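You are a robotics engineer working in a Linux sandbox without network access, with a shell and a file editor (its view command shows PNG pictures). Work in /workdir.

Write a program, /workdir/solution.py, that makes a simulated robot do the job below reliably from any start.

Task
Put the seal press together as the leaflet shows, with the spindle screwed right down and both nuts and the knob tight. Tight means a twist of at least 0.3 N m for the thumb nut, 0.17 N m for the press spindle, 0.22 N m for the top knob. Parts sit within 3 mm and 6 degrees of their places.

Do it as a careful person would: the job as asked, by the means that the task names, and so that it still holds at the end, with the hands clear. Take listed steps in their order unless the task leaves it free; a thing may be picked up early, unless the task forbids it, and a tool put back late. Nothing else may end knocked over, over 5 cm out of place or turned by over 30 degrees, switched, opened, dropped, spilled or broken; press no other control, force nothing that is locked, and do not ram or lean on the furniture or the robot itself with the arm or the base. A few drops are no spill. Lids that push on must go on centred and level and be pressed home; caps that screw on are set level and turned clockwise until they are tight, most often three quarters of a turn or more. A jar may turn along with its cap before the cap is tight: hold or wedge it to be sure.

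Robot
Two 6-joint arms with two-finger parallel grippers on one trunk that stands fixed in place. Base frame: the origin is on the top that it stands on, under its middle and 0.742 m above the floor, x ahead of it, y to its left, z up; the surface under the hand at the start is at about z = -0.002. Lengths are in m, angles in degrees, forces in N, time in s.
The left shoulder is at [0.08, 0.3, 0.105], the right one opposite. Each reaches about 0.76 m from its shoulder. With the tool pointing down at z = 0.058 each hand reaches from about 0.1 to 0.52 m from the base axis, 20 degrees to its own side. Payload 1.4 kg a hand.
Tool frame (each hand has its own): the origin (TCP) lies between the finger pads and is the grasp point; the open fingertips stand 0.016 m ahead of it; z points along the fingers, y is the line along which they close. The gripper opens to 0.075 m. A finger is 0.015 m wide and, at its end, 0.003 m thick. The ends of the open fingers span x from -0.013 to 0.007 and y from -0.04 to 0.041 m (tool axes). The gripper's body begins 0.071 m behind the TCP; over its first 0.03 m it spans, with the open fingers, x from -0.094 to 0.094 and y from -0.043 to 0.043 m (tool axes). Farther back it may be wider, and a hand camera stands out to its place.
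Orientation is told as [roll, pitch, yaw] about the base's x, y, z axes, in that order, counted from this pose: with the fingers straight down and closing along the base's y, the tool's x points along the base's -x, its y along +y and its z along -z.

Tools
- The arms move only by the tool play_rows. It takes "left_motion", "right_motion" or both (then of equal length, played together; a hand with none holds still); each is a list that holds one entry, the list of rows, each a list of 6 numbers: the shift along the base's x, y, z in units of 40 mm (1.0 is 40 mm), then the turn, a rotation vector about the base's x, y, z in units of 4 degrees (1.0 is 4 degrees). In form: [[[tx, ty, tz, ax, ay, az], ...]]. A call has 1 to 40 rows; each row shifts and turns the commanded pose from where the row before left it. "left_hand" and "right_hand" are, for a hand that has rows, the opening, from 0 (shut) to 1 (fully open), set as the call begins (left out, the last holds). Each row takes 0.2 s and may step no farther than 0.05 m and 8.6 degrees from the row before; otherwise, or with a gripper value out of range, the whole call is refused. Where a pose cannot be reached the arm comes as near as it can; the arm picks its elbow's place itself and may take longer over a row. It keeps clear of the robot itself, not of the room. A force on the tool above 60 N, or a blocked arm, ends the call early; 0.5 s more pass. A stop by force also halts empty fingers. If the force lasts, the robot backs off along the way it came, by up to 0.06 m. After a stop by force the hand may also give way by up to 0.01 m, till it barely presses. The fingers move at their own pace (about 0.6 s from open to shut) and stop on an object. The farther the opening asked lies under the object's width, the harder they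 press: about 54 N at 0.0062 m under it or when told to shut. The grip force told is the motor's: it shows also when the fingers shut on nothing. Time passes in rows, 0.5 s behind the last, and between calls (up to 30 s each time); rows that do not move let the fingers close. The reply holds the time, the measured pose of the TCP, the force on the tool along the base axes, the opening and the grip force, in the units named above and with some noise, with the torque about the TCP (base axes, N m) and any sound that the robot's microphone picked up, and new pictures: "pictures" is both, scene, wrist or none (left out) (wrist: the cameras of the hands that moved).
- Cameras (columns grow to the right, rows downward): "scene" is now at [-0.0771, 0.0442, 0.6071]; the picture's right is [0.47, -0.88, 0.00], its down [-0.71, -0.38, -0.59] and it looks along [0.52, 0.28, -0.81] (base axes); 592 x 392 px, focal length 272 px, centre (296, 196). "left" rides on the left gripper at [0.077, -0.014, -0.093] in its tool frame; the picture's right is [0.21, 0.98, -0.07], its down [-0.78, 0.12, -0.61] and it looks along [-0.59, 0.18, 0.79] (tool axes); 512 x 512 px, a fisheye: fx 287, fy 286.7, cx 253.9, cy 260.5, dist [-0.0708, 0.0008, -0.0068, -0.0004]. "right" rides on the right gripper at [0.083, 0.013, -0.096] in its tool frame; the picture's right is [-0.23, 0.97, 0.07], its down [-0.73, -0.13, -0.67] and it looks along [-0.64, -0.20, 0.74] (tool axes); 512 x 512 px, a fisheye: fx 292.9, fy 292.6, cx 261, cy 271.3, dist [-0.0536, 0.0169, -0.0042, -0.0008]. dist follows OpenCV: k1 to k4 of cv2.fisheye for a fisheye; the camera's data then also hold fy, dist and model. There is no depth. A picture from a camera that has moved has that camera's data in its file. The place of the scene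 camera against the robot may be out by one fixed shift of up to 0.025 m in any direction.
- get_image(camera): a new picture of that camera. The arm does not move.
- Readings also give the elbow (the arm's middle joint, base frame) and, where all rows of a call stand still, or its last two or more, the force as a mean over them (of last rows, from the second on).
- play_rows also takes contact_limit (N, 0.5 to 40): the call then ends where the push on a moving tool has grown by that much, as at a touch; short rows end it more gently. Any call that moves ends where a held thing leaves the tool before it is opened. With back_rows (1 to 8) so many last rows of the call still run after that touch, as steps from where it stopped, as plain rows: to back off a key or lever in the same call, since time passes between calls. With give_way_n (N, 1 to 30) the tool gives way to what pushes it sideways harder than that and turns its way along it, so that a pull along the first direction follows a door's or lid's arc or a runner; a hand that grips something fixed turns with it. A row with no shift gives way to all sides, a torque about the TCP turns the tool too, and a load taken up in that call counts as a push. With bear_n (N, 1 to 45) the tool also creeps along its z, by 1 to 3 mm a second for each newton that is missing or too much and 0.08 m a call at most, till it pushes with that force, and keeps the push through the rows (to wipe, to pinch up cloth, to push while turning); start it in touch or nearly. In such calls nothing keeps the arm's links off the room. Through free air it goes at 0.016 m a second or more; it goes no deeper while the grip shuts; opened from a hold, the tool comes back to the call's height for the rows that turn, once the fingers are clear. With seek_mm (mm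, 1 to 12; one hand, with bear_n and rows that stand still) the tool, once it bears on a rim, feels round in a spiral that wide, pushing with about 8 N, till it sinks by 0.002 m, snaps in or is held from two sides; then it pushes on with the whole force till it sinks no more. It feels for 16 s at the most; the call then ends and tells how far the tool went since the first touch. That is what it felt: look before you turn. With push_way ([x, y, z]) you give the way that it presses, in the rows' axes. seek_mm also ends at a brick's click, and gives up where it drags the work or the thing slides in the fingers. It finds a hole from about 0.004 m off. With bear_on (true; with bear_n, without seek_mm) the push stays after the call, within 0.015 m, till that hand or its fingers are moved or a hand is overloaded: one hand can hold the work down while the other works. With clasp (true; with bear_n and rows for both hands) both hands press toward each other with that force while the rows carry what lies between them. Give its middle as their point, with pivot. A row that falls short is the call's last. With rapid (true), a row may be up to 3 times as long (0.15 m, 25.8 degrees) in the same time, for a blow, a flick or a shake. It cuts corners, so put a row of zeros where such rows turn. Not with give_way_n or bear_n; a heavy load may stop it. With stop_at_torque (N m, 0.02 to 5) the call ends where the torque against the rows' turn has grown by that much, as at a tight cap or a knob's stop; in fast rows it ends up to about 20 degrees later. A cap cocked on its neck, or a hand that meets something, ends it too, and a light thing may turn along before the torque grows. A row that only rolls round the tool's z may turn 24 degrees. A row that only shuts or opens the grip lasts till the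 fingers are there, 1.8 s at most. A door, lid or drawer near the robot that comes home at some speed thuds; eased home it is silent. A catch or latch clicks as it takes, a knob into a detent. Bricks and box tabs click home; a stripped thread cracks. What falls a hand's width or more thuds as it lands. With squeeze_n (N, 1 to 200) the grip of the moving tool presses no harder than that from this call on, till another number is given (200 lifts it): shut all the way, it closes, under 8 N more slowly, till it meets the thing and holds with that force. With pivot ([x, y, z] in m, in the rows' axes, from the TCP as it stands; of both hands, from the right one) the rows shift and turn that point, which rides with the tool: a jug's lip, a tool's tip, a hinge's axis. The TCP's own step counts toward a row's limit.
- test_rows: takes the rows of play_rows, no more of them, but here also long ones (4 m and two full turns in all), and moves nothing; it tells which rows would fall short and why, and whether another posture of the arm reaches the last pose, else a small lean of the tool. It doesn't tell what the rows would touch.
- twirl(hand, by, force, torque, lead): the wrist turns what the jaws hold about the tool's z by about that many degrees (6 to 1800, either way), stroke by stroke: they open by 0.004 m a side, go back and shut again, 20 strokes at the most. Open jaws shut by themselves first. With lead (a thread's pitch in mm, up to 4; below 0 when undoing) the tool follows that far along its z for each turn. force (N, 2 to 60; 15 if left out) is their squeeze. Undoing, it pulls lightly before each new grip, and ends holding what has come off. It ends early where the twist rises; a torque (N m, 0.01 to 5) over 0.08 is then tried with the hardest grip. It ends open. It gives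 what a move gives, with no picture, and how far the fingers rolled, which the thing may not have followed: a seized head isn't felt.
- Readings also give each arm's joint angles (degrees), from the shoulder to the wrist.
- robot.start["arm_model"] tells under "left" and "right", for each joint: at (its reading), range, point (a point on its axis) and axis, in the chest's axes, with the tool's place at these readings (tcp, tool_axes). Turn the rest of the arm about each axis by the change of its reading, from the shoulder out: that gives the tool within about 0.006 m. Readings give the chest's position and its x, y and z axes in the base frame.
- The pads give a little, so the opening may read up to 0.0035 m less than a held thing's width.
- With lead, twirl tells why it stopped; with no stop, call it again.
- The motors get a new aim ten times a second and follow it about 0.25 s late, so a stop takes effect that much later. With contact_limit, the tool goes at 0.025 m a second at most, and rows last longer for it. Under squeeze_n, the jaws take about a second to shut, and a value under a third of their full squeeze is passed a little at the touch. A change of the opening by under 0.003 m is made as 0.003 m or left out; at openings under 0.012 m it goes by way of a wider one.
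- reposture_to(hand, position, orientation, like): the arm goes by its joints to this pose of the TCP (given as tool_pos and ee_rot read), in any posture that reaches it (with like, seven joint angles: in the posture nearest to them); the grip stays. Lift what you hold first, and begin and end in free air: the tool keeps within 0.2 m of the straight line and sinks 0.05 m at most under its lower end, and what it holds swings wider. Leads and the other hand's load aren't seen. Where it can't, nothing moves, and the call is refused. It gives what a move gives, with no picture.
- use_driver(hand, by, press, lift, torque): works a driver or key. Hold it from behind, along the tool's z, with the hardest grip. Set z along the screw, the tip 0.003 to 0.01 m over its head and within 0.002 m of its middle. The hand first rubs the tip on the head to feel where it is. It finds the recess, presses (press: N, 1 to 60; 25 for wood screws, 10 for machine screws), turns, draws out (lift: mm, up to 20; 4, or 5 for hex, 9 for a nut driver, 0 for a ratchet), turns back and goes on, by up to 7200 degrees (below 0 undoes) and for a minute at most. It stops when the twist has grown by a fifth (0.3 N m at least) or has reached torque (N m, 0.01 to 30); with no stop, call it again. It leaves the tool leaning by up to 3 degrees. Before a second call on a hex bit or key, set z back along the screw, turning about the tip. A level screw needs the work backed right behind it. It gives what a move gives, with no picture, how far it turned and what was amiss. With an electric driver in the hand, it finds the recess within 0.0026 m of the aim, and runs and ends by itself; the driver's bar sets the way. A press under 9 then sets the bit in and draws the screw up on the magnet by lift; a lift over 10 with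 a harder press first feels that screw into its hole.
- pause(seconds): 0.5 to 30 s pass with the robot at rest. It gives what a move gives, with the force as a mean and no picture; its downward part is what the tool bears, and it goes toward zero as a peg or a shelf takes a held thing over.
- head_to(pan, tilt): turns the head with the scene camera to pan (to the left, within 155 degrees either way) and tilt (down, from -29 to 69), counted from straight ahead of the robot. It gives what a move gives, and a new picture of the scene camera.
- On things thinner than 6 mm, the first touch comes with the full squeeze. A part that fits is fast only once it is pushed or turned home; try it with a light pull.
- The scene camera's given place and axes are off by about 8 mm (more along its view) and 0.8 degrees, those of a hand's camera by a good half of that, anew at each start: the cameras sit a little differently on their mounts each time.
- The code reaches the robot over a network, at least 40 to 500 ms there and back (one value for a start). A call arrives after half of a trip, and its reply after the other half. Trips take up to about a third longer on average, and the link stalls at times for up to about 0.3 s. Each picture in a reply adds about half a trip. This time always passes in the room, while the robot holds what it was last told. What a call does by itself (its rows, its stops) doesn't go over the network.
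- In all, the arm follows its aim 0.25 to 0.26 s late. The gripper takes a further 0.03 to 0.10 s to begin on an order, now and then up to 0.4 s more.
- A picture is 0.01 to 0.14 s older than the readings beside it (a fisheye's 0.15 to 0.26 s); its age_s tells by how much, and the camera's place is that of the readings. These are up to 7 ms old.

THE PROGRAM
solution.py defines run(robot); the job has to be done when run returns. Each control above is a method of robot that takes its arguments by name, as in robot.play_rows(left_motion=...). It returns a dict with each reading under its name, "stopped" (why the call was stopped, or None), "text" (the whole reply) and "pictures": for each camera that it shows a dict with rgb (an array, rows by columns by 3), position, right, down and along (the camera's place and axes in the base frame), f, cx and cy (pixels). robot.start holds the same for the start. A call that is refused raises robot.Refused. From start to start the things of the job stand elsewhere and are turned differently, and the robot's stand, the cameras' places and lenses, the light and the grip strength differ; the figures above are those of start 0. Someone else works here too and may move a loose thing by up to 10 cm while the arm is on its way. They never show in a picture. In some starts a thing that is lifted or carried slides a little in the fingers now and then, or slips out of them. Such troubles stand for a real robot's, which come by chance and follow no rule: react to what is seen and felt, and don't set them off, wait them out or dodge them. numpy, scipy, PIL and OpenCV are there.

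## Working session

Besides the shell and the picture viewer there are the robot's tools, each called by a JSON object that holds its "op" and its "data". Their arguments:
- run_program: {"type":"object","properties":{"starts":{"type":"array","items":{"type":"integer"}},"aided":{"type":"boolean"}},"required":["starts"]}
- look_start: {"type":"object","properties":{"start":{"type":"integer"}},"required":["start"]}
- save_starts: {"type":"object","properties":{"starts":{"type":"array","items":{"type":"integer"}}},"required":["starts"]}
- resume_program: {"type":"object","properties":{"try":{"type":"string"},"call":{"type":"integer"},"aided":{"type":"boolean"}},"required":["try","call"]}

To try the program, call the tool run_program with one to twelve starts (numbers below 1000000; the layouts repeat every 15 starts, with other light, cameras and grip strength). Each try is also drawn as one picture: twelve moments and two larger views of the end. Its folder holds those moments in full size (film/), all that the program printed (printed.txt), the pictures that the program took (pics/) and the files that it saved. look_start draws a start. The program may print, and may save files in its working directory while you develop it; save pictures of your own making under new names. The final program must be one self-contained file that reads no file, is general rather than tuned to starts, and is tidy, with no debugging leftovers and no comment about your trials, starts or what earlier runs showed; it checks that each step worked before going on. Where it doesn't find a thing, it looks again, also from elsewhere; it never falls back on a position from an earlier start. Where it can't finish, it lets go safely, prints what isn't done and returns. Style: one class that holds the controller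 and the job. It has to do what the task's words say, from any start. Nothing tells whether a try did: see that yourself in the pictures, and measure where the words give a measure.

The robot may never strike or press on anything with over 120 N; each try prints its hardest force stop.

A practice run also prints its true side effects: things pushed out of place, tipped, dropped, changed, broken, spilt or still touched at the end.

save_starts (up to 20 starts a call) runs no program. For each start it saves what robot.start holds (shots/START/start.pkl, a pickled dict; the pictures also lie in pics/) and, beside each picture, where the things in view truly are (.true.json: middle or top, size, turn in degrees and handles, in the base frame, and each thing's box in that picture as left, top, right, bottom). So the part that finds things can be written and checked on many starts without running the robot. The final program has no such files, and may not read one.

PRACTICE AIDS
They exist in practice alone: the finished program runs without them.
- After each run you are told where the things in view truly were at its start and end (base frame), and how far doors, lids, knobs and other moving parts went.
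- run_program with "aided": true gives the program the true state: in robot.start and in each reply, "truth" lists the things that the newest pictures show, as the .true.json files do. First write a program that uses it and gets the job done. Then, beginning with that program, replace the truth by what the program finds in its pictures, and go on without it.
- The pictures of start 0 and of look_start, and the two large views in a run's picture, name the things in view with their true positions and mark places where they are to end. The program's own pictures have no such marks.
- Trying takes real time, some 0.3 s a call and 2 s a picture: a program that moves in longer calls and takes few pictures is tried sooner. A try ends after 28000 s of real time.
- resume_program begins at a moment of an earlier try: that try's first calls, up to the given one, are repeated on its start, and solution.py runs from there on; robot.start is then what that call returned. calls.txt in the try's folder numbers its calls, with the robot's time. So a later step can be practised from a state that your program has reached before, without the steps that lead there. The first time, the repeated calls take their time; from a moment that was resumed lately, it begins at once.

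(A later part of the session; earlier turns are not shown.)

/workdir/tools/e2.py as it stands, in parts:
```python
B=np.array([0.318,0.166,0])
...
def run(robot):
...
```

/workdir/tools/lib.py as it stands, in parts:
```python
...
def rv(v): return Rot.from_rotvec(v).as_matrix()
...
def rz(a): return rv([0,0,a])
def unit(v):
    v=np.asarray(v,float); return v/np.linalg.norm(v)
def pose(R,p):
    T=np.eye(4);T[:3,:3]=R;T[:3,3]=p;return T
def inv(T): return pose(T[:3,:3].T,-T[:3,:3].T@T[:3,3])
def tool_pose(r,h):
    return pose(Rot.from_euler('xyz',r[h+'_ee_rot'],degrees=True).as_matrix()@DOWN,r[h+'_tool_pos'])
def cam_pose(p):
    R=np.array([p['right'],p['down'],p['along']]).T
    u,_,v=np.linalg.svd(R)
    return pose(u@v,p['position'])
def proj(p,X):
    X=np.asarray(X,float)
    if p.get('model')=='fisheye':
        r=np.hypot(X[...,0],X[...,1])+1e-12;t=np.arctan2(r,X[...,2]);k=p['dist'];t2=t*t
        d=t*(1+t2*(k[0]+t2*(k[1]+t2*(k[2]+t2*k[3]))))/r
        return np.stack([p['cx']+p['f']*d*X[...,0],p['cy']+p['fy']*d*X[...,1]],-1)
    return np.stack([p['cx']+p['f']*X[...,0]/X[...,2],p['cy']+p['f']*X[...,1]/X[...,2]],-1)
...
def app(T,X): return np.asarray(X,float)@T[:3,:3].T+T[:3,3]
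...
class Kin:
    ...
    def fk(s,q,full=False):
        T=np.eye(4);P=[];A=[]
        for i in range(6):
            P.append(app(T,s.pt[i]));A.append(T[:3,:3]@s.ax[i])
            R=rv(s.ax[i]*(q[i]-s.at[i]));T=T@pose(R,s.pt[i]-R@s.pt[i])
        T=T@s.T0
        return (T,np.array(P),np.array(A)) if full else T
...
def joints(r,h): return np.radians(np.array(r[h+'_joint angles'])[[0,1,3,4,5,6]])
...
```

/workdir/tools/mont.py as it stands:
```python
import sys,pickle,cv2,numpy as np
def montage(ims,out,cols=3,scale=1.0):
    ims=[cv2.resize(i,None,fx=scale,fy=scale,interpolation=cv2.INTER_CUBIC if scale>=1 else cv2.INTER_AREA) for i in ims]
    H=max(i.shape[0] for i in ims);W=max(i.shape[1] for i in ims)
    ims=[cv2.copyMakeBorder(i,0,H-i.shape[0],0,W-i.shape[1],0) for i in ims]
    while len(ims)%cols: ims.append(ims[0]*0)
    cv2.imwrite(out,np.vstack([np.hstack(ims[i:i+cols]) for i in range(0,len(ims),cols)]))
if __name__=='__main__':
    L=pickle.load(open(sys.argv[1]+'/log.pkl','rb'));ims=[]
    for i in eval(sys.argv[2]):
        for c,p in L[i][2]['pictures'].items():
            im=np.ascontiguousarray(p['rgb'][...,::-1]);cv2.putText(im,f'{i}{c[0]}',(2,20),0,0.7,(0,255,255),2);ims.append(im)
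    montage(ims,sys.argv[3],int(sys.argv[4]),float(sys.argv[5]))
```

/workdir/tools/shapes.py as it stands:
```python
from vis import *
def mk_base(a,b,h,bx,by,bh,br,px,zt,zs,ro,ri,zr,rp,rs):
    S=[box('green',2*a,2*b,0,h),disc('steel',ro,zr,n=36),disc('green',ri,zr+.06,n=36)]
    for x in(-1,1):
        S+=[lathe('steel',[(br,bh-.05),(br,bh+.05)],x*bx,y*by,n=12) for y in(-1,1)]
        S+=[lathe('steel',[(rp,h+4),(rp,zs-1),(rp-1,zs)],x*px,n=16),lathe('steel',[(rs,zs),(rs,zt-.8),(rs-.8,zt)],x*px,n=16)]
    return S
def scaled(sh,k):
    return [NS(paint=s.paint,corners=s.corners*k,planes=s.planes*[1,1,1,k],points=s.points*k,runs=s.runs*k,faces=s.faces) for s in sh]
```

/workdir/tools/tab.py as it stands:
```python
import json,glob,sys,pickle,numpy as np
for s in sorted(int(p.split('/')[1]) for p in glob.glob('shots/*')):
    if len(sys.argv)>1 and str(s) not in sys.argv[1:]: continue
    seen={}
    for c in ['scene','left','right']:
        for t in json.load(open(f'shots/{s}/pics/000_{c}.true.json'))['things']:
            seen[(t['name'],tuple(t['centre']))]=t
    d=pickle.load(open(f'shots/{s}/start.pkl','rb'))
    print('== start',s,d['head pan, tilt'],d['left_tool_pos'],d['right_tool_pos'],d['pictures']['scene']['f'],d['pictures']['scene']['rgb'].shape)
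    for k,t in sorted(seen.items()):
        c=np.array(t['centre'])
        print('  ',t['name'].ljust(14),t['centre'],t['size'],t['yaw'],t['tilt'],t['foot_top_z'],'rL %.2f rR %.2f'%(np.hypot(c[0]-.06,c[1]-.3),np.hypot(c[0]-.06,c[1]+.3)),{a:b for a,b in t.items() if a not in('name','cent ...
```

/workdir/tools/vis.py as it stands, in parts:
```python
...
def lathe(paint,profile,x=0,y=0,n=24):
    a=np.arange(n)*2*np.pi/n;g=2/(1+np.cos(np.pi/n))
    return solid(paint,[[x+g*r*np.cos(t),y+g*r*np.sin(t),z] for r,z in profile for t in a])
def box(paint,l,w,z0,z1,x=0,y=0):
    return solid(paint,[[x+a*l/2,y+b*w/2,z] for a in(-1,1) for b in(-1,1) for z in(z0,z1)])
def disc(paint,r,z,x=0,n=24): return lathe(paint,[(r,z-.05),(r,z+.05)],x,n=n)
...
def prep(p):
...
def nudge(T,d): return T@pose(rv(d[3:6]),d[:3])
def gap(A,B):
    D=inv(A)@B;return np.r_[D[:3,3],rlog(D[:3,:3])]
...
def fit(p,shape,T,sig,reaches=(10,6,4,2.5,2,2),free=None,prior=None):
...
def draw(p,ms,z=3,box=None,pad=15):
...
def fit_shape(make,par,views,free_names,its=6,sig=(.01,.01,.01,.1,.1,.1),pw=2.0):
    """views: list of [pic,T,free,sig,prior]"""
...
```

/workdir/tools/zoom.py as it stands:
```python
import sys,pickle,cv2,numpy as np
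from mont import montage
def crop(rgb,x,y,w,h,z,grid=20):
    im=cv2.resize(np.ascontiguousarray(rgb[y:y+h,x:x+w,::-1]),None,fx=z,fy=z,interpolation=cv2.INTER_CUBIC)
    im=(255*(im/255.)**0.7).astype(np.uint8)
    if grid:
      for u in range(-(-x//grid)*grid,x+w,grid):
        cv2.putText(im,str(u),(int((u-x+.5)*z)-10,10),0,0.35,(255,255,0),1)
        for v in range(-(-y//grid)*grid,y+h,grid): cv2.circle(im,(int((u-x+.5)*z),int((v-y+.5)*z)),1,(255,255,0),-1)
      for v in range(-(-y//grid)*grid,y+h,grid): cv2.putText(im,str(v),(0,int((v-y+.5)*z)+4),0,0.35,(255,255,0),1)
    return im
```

View /workdir/tmp/a.png

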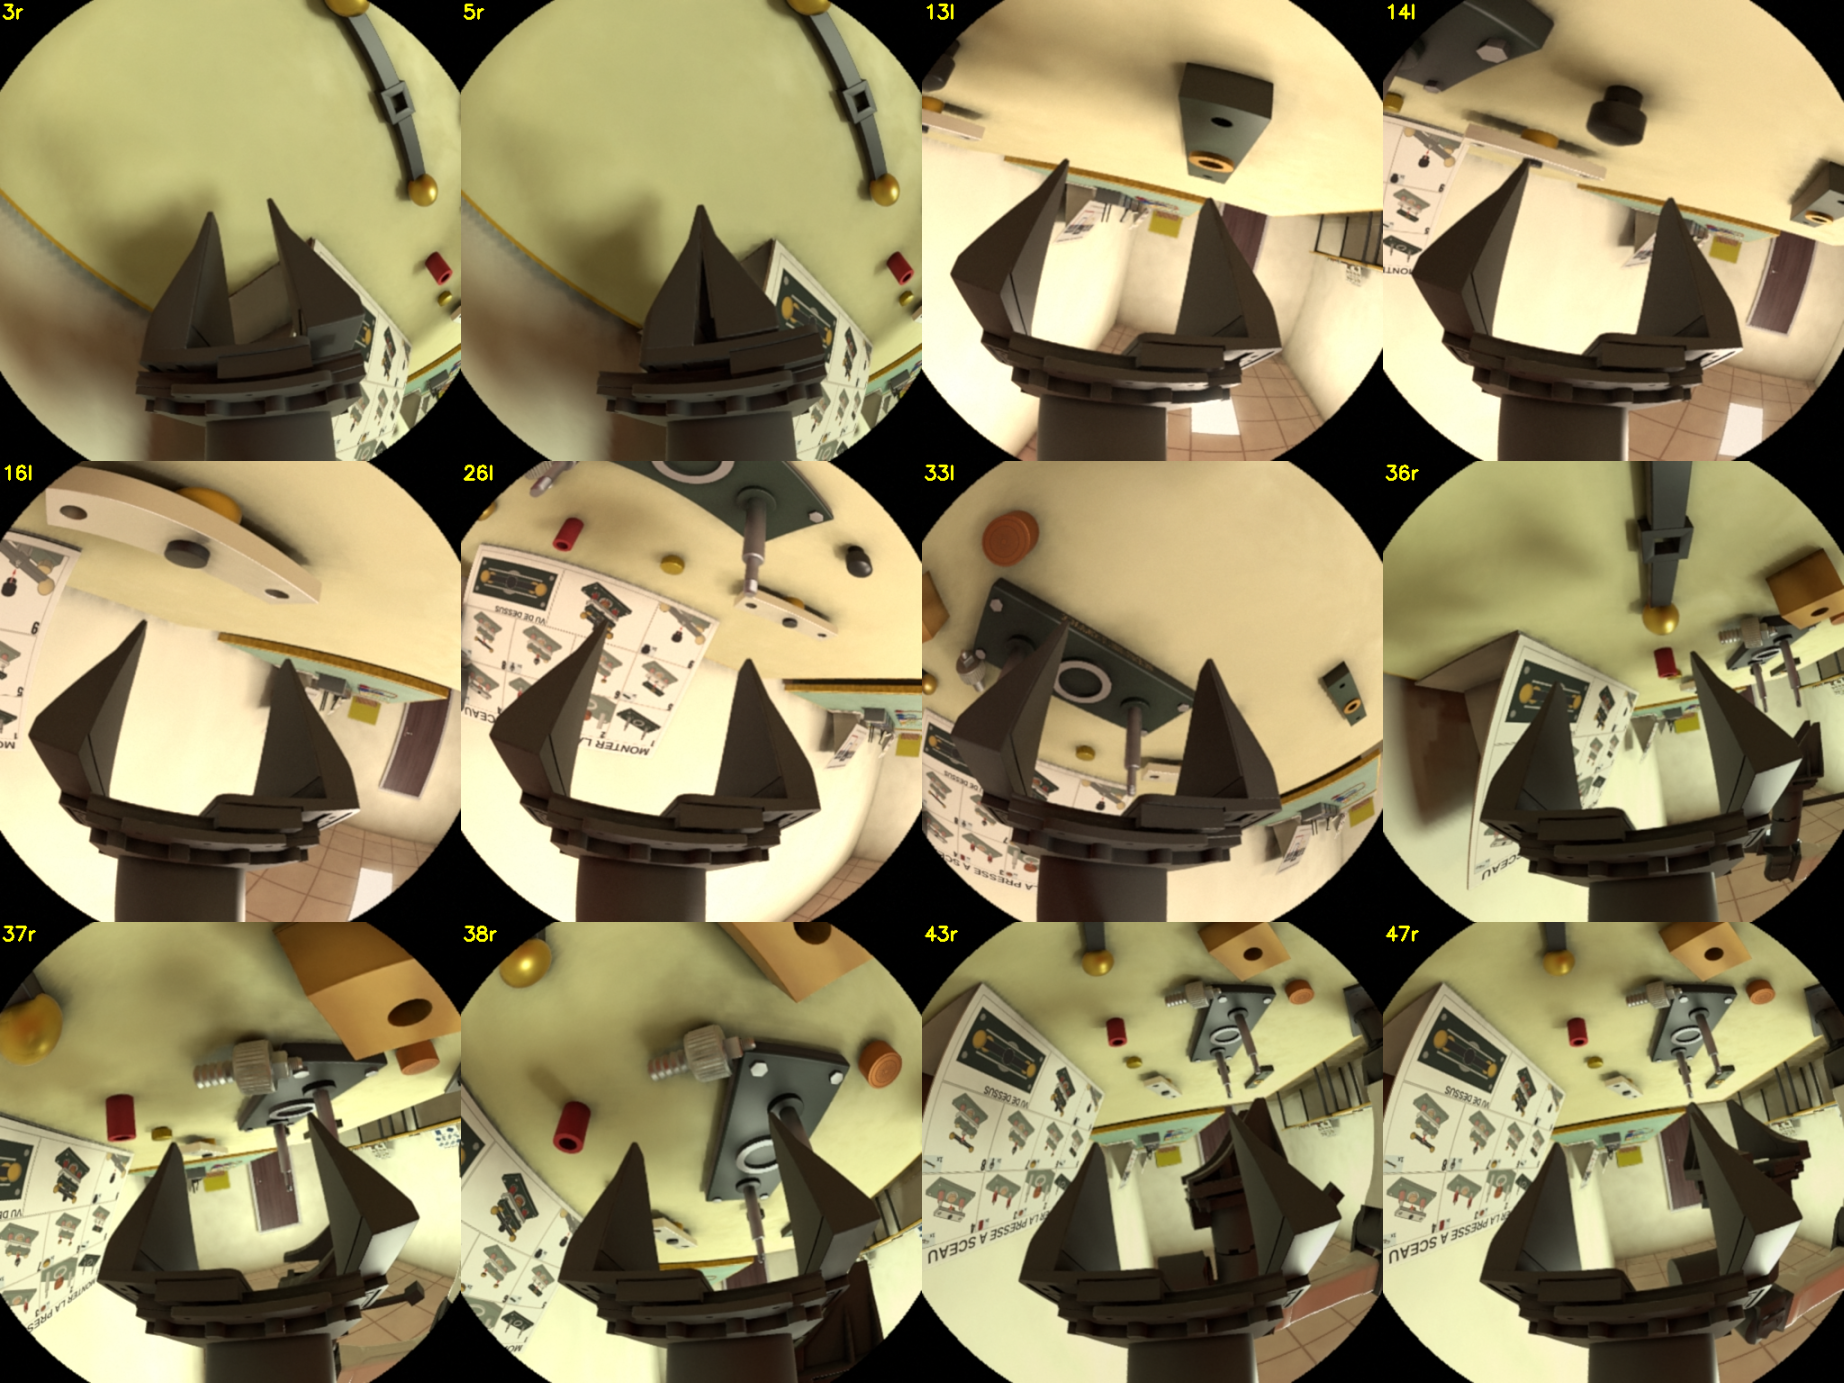

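```bash
cd /workdir
cd tools; cat > f2.py <<'E'
from shapes import *
import sys
from mont import montage
par=dict(a=107,b=43,h=12,bx=96.7,by=31.6,bh=15,br=5.3,px=61,zt=104,zs=80,ro=27.6,ri=20.3,zr=18,rp=6.85,rs=3.9)
sh=mk_base(**par);views=[];ids=[]
def fingers(L,h):
    st=np.array([l[2]['pictures'][h]['rgb'].mean(2) for l in L if h in l[2]['pictures'] and l[2].get(h+'_grip_width',0)>.07])
    return cv2.dilate((np.percentile(st,80,axis=0)<105).astype(np.uint8),np.ones((9,9),np.uint8))
for run,h,I,B in[('004_start0','left',list(range(1,14))+[16,18,26],(.374,.17,-.002,46))]+[(r,h,I,(.318,.166,-.006,41)) for r in('005_start14','005_start29') for h,I in(('left',list(range(20,35))+list(range(51,126))),('right',[37,38,39,40,41]))]:
    L=pickle.load(open(f'../runs/{run}/log.pkl','rb'));fm=fingers(L,h);last=None
    for i in I:
        if h not in L[i][2]['pictures']:continue
        p=prep(L[i][2]['pictures'][h]);free=p['free']*(1-fm)
        best=None;rng=np.random.default_rng(0)
        for tr in range(40):
            T0=inv(cam_pose(p))@pose(rz(np.radians(B[3])),B[:3]);T0[:3,3]*=1.07 if '004' in run else 1
            if last is not None and tr%2==0:T0=last@T0
            if tr:T0=pose(rv(rng.normal(0,.035,3)),[0,0,0])@T0
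            m=fit(p,sh,T0,[.02]*3+[.07]*3,(25,16,10,6,4,3) if tr else (8,5,3,3),free)
            if m and(best is None or m.score>best.score):best=m
            if best and best.score>.7:break
        if best and best.score>.55:
            T0=inv(cam_pose(p))@pose(rz(np.radians(B[3])),B[:3]);T0[:3,3]*=1.07 if '004' in run else 1
            last=best.T@inv(T0);views.append([p,best.T,free]);ids.append((run,h,i))
        else:print('miss',run,i)
sel=[v for v,d in zip(views,ids) if d[2]<56]
par,ms=fit_shape(mk_base,par,sel,[k for k in par if k!='px'],10)
sh=mk_base(**par);ms=[fit(v[0],sh,v[1],[.02]*3+[.1]*3,(4,3,2,2),v[2]) for v in views]
print(np.round([m.score for m in ms],2))
pickle.dump([(d,m.T,m.H) for d,m in zip(ids,ms)],open('../tmp/base1.pkl','wb'))
E
python3 f2.py
cat > cal1.py <<'E'
from vis import *
from scipy.optimize import least_squares
np.set_printoptions(suppress=True,linewidth=200,precision=2)
D=pickle.load(open('../tmp/base1.pkl','rb'))
def grav(K,q):
    T,P,A=K.fk(q,True);W=app(T,[-.044,0,-.166])
    ms=[(1,1.2,(P[1]+P[2])/2),(2,.85,(P[2]+P[3])/2),(3,.46,(P[3]+3*W)/4),(4,.35,app(T,[-.044,0,-.16])),(5,.5,app(T,[-.044,0,-.09]))]
    return np.array([sum(np.cross(c-P[j],[0,0,-9.81*m])@A[j] for l,m,c in ms if l>=j) for j in range(6)])
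for run in['004_start0','005_start14','005_start29']:
    L=pickle.load(open(f'../runs/{run}/log.pkl','rb'));h='left';K=Kin(L[0][2],h)
    O=[(d[2],T,H) for d,T,H in D if d[0]==run and d[1]==h and d[2]<55 and not(run[2]=='4' and d[2] in(11,12))]
    M0=inv(tool_pose(L[0][2],h))@cam_pose(L[0][2]['pictures'][h])
    Q=[joints(L[i][2],h) for i,_,_ in O];G=[grav(K,q) for q in Q];E=[inv(K.fk(q))@cam_pose(L[i][2]['pictures'][h]) for q,(i,_,_) in zip(Q,O)]
    S=[np.linalg.cholesky(np.linalg.inv(np.linalg.inv(H)*4+np.diag([1e-8]*3+[1e-6]*3))).T for _,_,H in O]
    def errs(x):
        r=[]
        for (i,T,H),q,g,e in zip(O,Q,G,E):
            C=nudge(K.fk(q+x[:6]+x[6:12]*g+x[23:29]*np.tanh(g/.1))@e,x[12:18]);Tp=inv(C)@pose(rz(x[21]),x[18:21]);Tp[:3,3]/=x[22];r.append(gap(T,Tp))
        return np.array(r)
    for name,cs,bs in[('off',1e-7,1e-7),('comp',.03,1e-7),('back',.03,.01)]:
        x0=np.zeros(29);x0[18:23]=(.374,.17,-.002,.8,.925) if run[2]=='4' else (.318,.166,-.006,.72,1)
        sg=np.r_[.001,[.04]*5,[cs]*6,[.005]*3,[.01]*3,1,1,.02,1,.05,[bs]*6]
        s=least_squares(lambda x:np.r_[np.concatenate([a@b for a,b in zip(S,errs(x))]),(x-x0)/sg],x0,x_scale=sg);x=s.x;e=errs(x)*([1e3]*3+[57.3]*3)
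        sd=np.sqrt(np.diag(np.linalg.inv(s.jac.T@s.jac)))
        print(run,name,round(s.cost),e.std(0),'off',np.degrees(x[1:6]),'c',np.degrees(x[7:12]),'b',np.degrees(x[24:]),'\n     mount',x[12:15]*1e3,np.degrees(x[15:18]),'base',x[18:21]*1e3,sd[18:21]*1e3,'k',x[22].round(4),sd[22].round(4))
E
python3 cal1.py
```

```text
miss 005_start14 20
miss 005_start14 24
miss 005_start14 37
{'a': (107.83, 0.04), 'b': (43.88, 0.02), 'h': (13.29, 0.07), 'bx': (96.44, 0.04), 'by': (31.52, 0.02), 'bh': (18.05, 0.06), 'br': (5.32, 0.01), 'zt': (105.85, 0.09), 'zs': (81.57, 0.08), 'ro': (27.48, 0.01), 'ri': (20.28, 0.01), 'zr': (20.42, 0.06), 'rp': (6.82, 0.01), 'rs': (3.83, 0.01)}
[0.85 0.8  0.81 0.76 0.8  0.88 0.84 0.85 0.81 0.88 0.83 0.87 0.89 0.86
 0.66 0.87 0.83 0.81 0.81 0.83 0.8  0.86 0.79 0.84 0.82 0.84 0.81 0.88
 0.85 0.81 0.83 0.83 0.83 0.82 0.81 0.8  0.8  0.79 0.78 0.79 0.79 0.82
 0.8  0.8  0.78 0.78 0.78 0.8  0.8  0.83 0.83 0.82 0.81 0.82 0.82 0.82
 0.83 0.82 0.81 0.81 0.81 0.8  0.79 0.79 0.8  0.81 0.63 0.86 0.75 0.69
 0.87 0.87 0.81 0.86 0.73 0.89 0.88 0.87 0.85 0.88 0.85 0.91 0.86 0.88
 0.85 0.88 0.88 0.88 0.88 0.88 0.87 0.88 0.86 0.87 0.86 0.85 0.86 0.86
 0.87 0.86 0.88 0.87 0.86 0.87 0.87 0.88 0.87 0.87 0.87 0.88 0.88 0.87
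 0.88 0.87 0.87 0.87 0.87 0.87 0.86 0.86 0.87 0.88 0.74 0.59 0.83 0.82
 0.88]
004_start0 off 643 [1.62 0.95 1.98 0.41 0.61 0.27] off [ 0.38  1.   -4.81  0.53 -1.  ] c [ 0.  0.  0. -0.  0.] b [ 0.  0.  0. -0.  0.] 
     mount [2.3  0.48 2.59] [-0.25 -0.24  0.16] base [386.86 167.43  -7.36] [0.25 0.37 0.52] k 0.9491 0.0007
004_start0 comp 624 [1.68 0.96 1.96 0.39 0.62 0.27] off [-0.14 -0.51 -4.9   0.53 -1.05] c [ 0.04  0.42 -0.22  1.03  0.01] b [-0. -0.  0.  0.  0.] 
     mount [ 1.97 -0.48  4.45] [-0.16 -0.18  0.11] base [386.51 167.56  -8.73] [0.36 0.39 1.43] k 0.9472 0.001
004_start0 back 610 [1.66 0.92 2.   0.38 0.63 0.27] off [-0.38 -0.81 -5.12  0.54 -1.04] c [ 0.05  0.58 -0.75  0.4   0.01] b [-0.02 -0.05  0.2   0.12  0.01] 
     mount [ 2.03 -0.79  5.28] [-0.14 -0.24  0.13] base [386.16 167.75 -10.01] [0.37 0.39 1.54] k 0.9461 0.001
005_start14 off 275 [0.49 0.65 0.55 0.25 0.22 0.15] off [-0.82  0.29  5.36  1.1   1.08] c [ 0.  0.  0. -0. -0.] b [-0.  0.  0. -0. -0.] 
     mount [-0.43  0.56  4.35] [ 0.45 -0.16  0.  ] base [289.55 153.81   8.42] [0.27 0.31 0.86] k 1.0082 0.0014
005_start14 comp 218 [0.51 0.51 0.5  0.19 0.16 0.16] off [-1.99  3.5   4.22  1.04  1.09] c [ 0.11 -0.35  1.33  3.47 -0.  ] b [-0.  0.  0.  0. -0.] 
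     mount [-0.6  -3.76  8.84] [ 0.31 -0.18  0.02] base [287.11 154.8   -2.21] [0.67 0.45 1.43] k 1.0096 0.0024
005_start14 back 198 [0.53 0.43 0.47 0.18 0.15 0.15] off [-1.96  2.84  4.12  1.13  1.15] c [ 0.13 -0.2   0.73  2.22 -0.  ] b [-0.12  0.18  0.19  0.12 -0.  ] 
     mount [-0.4  -2.98  7.67] [ 0.35 -0.21  0.  ] base [287.27 155.08  -2.51] [0.69 0.46 1.44] k 1.0134 0.0025
005_start29 off 393 [1.38 0.7  1.94 0.21 0.43 0.14] off [-0.8   0.18  5.49  1.28  1.  ] c [ 0.  0.  0. -0. -0.] b [-0.  0.  0. -0. -0.] 
     mount [-3.26  4.07 -3.64] [-0.58  0.02 -0.07] base [289.65 154.67   7.4 ] [0.26 0.31 0.76] k 1.0132 0.0014
005_start29 comp 336 [1.34 0.6  1.98 0.15 0.49 0.15] off [-1.53  3.18  4.22  1.26  1.01] c [ 0.07 -0.33  1.2   2.63 -0.  ] b [-0.  0.  0.  0. -0.] 
     mount [-3.07 -0.06 -0.19] [-0.67 -0.   -0.11] base [288.48 155.14  -3.56] [0.62 0.43 1.37] k 1.017 0.0023
005_start29 back 306 [1.31 0.52 1.94 0.13 0.46 0.15] off [-1.37  2.09  4.28  1.36  1.05] c [ 0.07 -0.14  0.45  2.05 -0.  ] b [-0.09  0.13  0.23 -0.03 -0.  ] 
     mount [-3.    0.91 -1.49] [-0.62 -0.01 -0.12] base [289.03 155.23  -2.97] [0.64 0.44 1.37] k 1.0211 0.0024
```

```bash
cd /workdir/tools; python3 - <<'E'
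from zoom import *
A=pickle.load(open('../runs/004_start0/log.pkl','rb'));B=pickle.load(open('../runs/005_start29/log.pkl','rb'))
g=lambda L,i:list(L[i][2]['pictures'].values())[0]['rgb']
c=lambda L,i,x,y,s=140:crop(g(L,i),max(x-s//2,0),max(y-s//2,0),s,s,420/s,0)
montage([c(B,37,275,160),c(B,38,270,148),c(B,14,260,128,84),c(B,16,215,75),c(B,13,335,135),c(B,36,312,120,168),c(A,17,272,152,84),c(A,17,140,138,84),c(A,16,260,180,105),c(A,27,224,200,70),c(A,21,142,50,84),c(A,16,85,235,105)],'../tmp/a.png',4)
E
```

```text
(no output)
```

View /workdir/tmp/a.png

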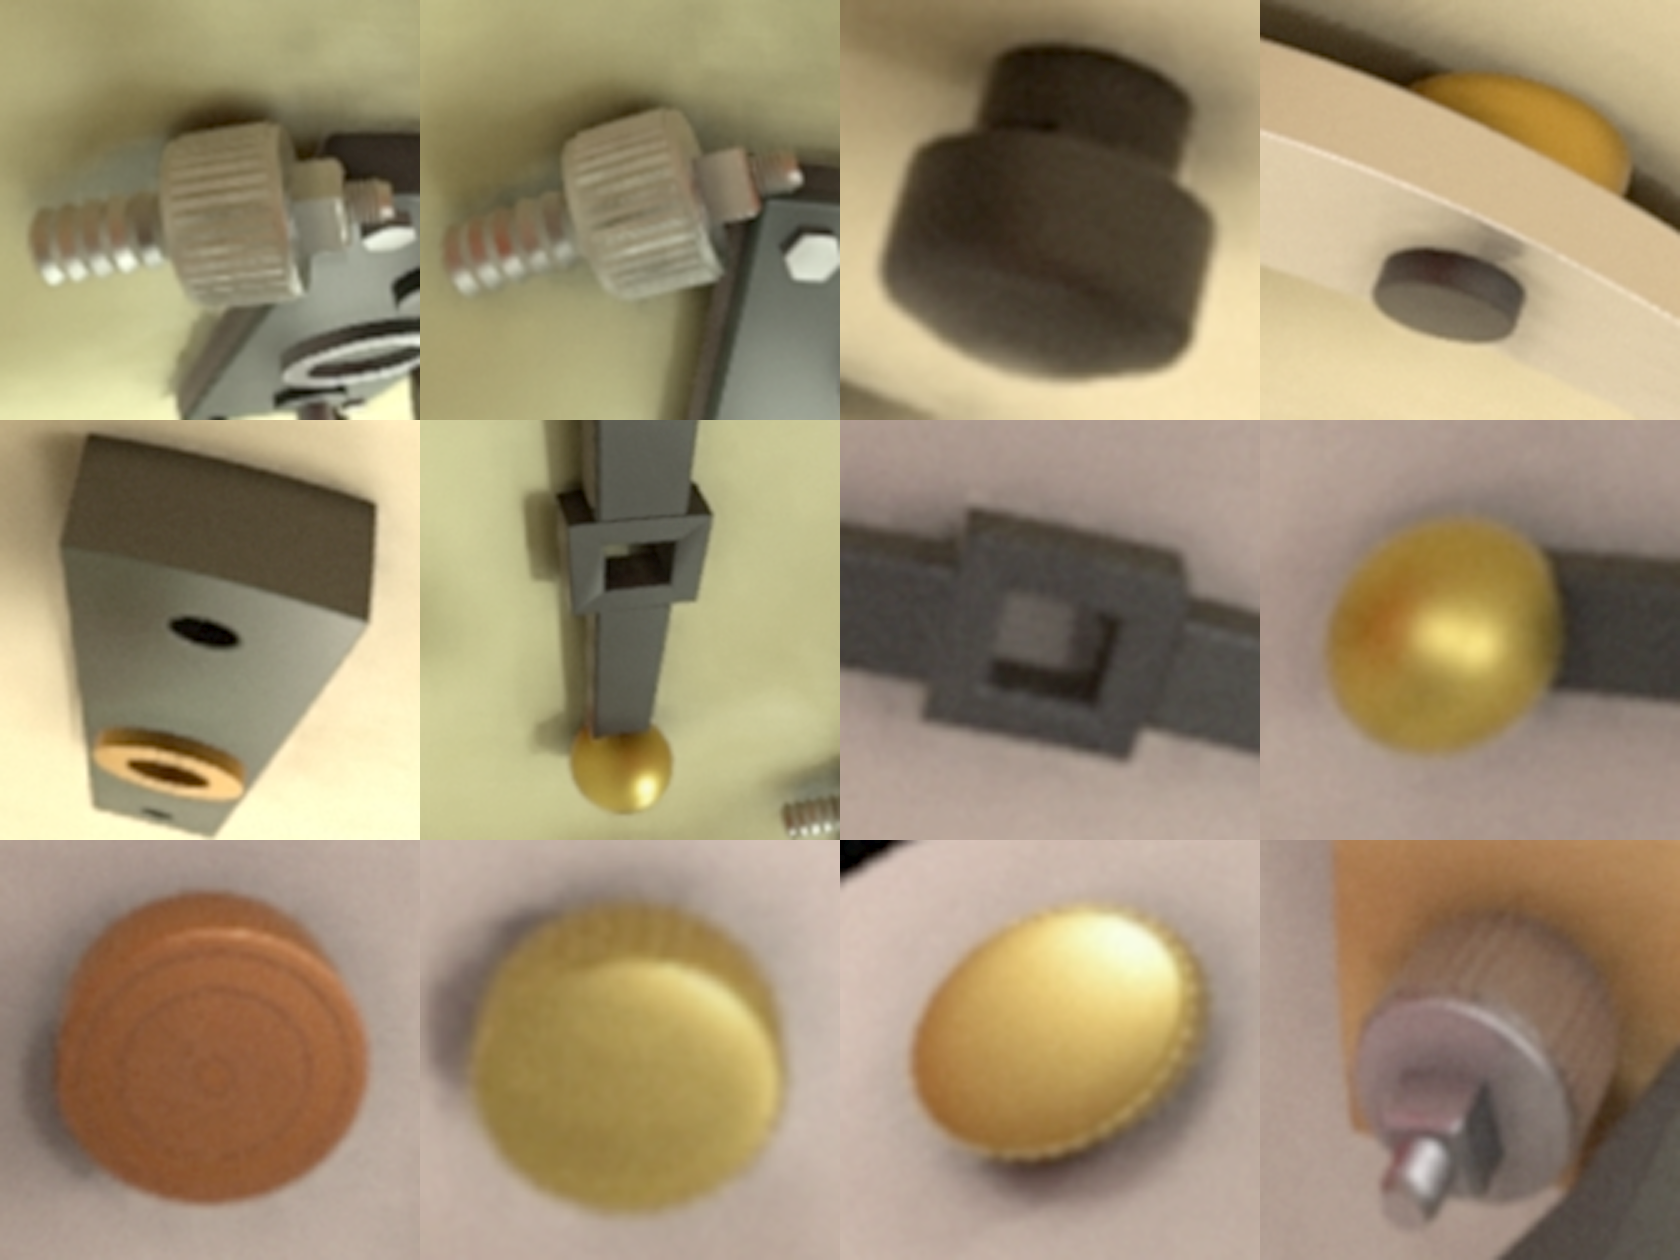

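```bash
cd /workdir/tools; cat >> shapes.py <<'E'
def mk_die(r,h,c): return [lathe('copper',[(r-.5,0),(r,1),(r,h-c),(r-c,h)],n=32)]
def mk_sleeve(r,h,ri): return [lathe('red',[(r-.5,0),(r,.7),(r,h-.7),(r-.5,h)]),disc('hole',ri,h)]
def mk_plate(l,w,z0,z1,px,rh,rb,zb,rd): return [box('steel',l,w,z0,z1),lathe('black',[(rb,z1),(rb,zb)]),disc('hole',rh,z1,px),disc('hole',rh,z1,-px),lathe('brass',[(rd,0),(rd,z0)])]
def mk_bridge(l,w,h,px,rh,rb,zb,ri): return [box('green',l,w,0,h),lathe('brass',[(rb,h),(rb,zb)]),disc('hole',ri,zb),disc('hole',rh,h,px,12),disc('hole',rh,h,-px,12)]
def mk_fly(x,r,w,t,hw,ht,hi):
    ball=[(r*np.sin(a),13.5-r*np.cos(a)) for a in (np.arange(9)+.5)*np.pi/9]
    return [box('black',2*x-20,w,13.5-t/2,13.5+t/2),box('black',hw,hw,13.5-ht/2,13.5+ht/2),lathe('brass',ball,x,n=18),lathe('brass',ball,-x,n=18)]
def mk_nut(r,h1,r2,h): return [lathe('brass',[(r-.7,0),(r,1),(r,h1),(r2,h-1),(r2/2,h)])]
def mk_knob(rn,zn,r,z1,z2,r3,h): return [lathe('black',[(rn,0),(rn,zn)]),lathe('black',[(rn+1,zn),(r,z1),(r,z2),(r3,h-2),(r3/2,h)])]
def mk_spindle(rt,z1,r,z2,sq,z3,rs,h): return [lathe('steel',[(rt,0),(rt,z1)],n=16),lathe('steel',[(r-1,z1),(r,z1+1),(r,z2-1),(r-1,z2)]),box('steel',sq,sq,z2,z3),lathe('steel',[(rs,z3),(rs,h)],n=12)]
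def mk_block(w,h,r): return [box('wood',w,w,0,h),disc('hole',r,h)]
MK={'counter die':(mk_die,dict(r=20,h=18,c=1.5),'r',18),'spring sleeve':(mk_sleeve,dict(r=12.5,h=34,ri=7.5),'r',34),
'die plate':(mk_plate,dict(l=156,w=42,z0=16,z1=29,px=62,rh=7.5,rb=10,zb=34,rd=19),'l zb',34),
'press bridge':(mk_bridge,dict(l=156,w=36,h=18,px=62,rh=4.5,rb=14,zb=22,ri=7.5),'l',22),
'fly arm':(mk_fly,dict(x=83,r=13.5,w=14,t=9,hw=24,ht=11,hi=12),'x hi',27),
'thumb nut':(mk_nut,dict(r=13.2,h1=12,r2=11,h=16),'r h',16),'top knob':(mk_knob,dict(rn=9.5,zn=9,r=14.5,z1=12,z2=23,r3=11,h=28),'r',28),
'press spindle':(mk_spindle,dict(rt=7,z1=25,r=15,z2=47,sq=12,z3=57,rs=4,h=66.5),'h',66.5),'spindle block':(mk_block,dict(w=60,h=35,r=8),'w',35)}
def fingers(L,h):
    st=np.array([l[2]['pictures'][h]['rgb'].mean(2) for l in L if h in l[2]['pictures'] and l[2].get(h+'_grip_width',0)>.07])
    return cv2.dilate((np.percentile(st,80,axis=0)<105).astype(np.uint8),np.ones((9,9),np.uint8))
E
cat > f3.py <<'E'
from shapes import *
from mont import montage
import json
OFF={'004_start0':[0,.38,1,-4.8,.53,-1],'005_start14':[0,-.8,.25,5.4,1.2,1.05],'005_start29':[0,-.8,.25,5.4,1.2,1.05]}
D=pickle.load(open('../tmp/base1.pkl','rb'))
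V={n:[] for n in MK};ID={n:[] for n in MK};SH={n:MK[n][0](**MK[n][1]) for n in MK}
for run in OFF:
    L=pickle.load(open(f'../runs/{run}/log.pkl','rb'));k=.923 if run[2]=='4' else 1
    for h in('left','right'):
        K=Kin(L[0][2],h);fm=fingers(L,h)
        for i in range(1,42):
            if i>=len(L) or h not in L[i][2]['pictures'] or L[i][2][h+'_grip_width']<.07:continue
            r=L[i][2];p=prep(r['pictures'][h]);q=joints(r,h);F=K.fk(q)
            if h=='left':E=K.fk(q+np.radians(OFF[run]))[:3,:3]@F[:3,:3].T
            else:
                o=[(cam_pose(L[d[2]][2]['pictures'][h])@T)[:3,2] for d,T,H in D if d[:2]==(run,h)];E=rv(np.cross(np.median(o,0),[0,0,1]))
            C=pose(E@F[:3,:3],F[:3,3])@inv(F)@cam_pose(p);free=p['free']*(1-fm)
            for t in r['truth']:
                n=t['name']
                if n not in MK:continue
                R=rz(np.radians(t['yaw']));rng=np.random.default_rng(0);best=None
                X=app(inv(C),t['centre']);uv=proj(p,X)
                if np.linalg.norm(X)>.25 or not(0<uv.min() and uv.max()<511 and free[int(uv[1]),int(uv[0])]):continue
                for tr in range(60 if t['tilt'] else 14):
                    if t['tilt']==90:R=rz(rng.uniform(0,7))@rv([np.pi/2,0,0])
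                    T0=inv(C)@pose(R,t['centre']);T0[:3,3]/=k;T0=nudge(T0,np.r_[0,0,-MK[n][3]/2e3,0,0,0]);sg=[.01]*3+([.2,.2,.5] if t['tilt'] else [.005,.005,.05])
                    m=fit(p,SH[n],nudge(T0,np.r_[rng.normal(0,.006,3),0,0,0]),sg,(14,10,6,4,3),free,T0)
                    if m and(best is None or m.score>best.score):best=m;pr=T0
                if best and best.score>.6:V[n].append([p,best.T,free,sg,pr]);ID[n].append((run,h,i,t,k))
ims=[];out=[]
for n in MK:
    print(n,len(V[n]));mk,par,fix,H=MK[n]
    par,ms=fit_shape(mk,par,V[n],[k for k in par if k not in fix.split()],8)
    out+=[(n,d,m.T,m.H,m.score) for d,m in zip(ID[n],ms)]
    o=np.argsort([m.T[2,3]+.1*abs(unit(m.T[:3,3])@m.T[:3,2]) for m in ms])[:2]
    for j in o:
        im=draw(V[n][j][0],[ms[j]],4,pad=8);s=300/max(im.shape[:2]);ims.append(cv2.resize(im,None,fx=s,fy=s,interpolation=cv2.INTER_AREA))
montage(ims,'../tmp/a.png',6);pickle.dump(out,open('../tmp/parts1.pkl','wb'))
E
time python3 f3.py
```

```text
counter die 8
{'h': (18.11, 0.69), 'c': (0.24, 0.73)}
spring sleeve 13
{'h': (34.7, 0.16), 'ri': (7.49, 0.04)}
die plate 8
{'w': (41.19, 0.06), 'z0': (14.31, 0.12), 'z1': (28.32, 0.1), 'px': (62.11, 0.06), 'rh': (7.8, 0.03), 'rb': (10.93, 0.04), 'rd': (19.74, 0.1)}
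press bridge 4
{'w': (35.69, 0.09), 'h': (18.15, 0.14), 'px': (61.99, 0.06), 'rh': (4.77, 0.04), 'rb': (14.92, 0.04), 'zb': (22.35, 0.13), 'ri': (8.61, 0.04)}
fly arm 7
{'r': (12.75, 0.09), 'w': (14.67, 0.13), 't': (9.34, 0.22), 'hw': (24.43, 0.12), 'ht': (9.69, 0.24)}
thumb nut 6
{'h1': (10.09, 0.32), 'r2': (8.86, 0.32)}
top knob 7
{'rn': (10.25, 0.27), 'zn': (9.0, 2.0), 'z1': (12.02, 0.55), 'z2': (24.12, 0.53), 'r3': (11.94, 1.36), 'h': (28.74, 1.27)}
press spindle 4
{'rt': (7.14, 0.59), 'z1': (24.79, 1.07), 'r': (15.8, 0.46), 'z2': (45.73, 0.8), 'sq': (12.07, 1.0), 'z3': (56.6, 0.81), 'rs': (1.6, 0.29)}
spindle block 10
{'h': (35.61, 0.2), 'r': (9.67, 0.03)}
real	0m25.581s
user	0m24.791s
sys	0m0.701s
```

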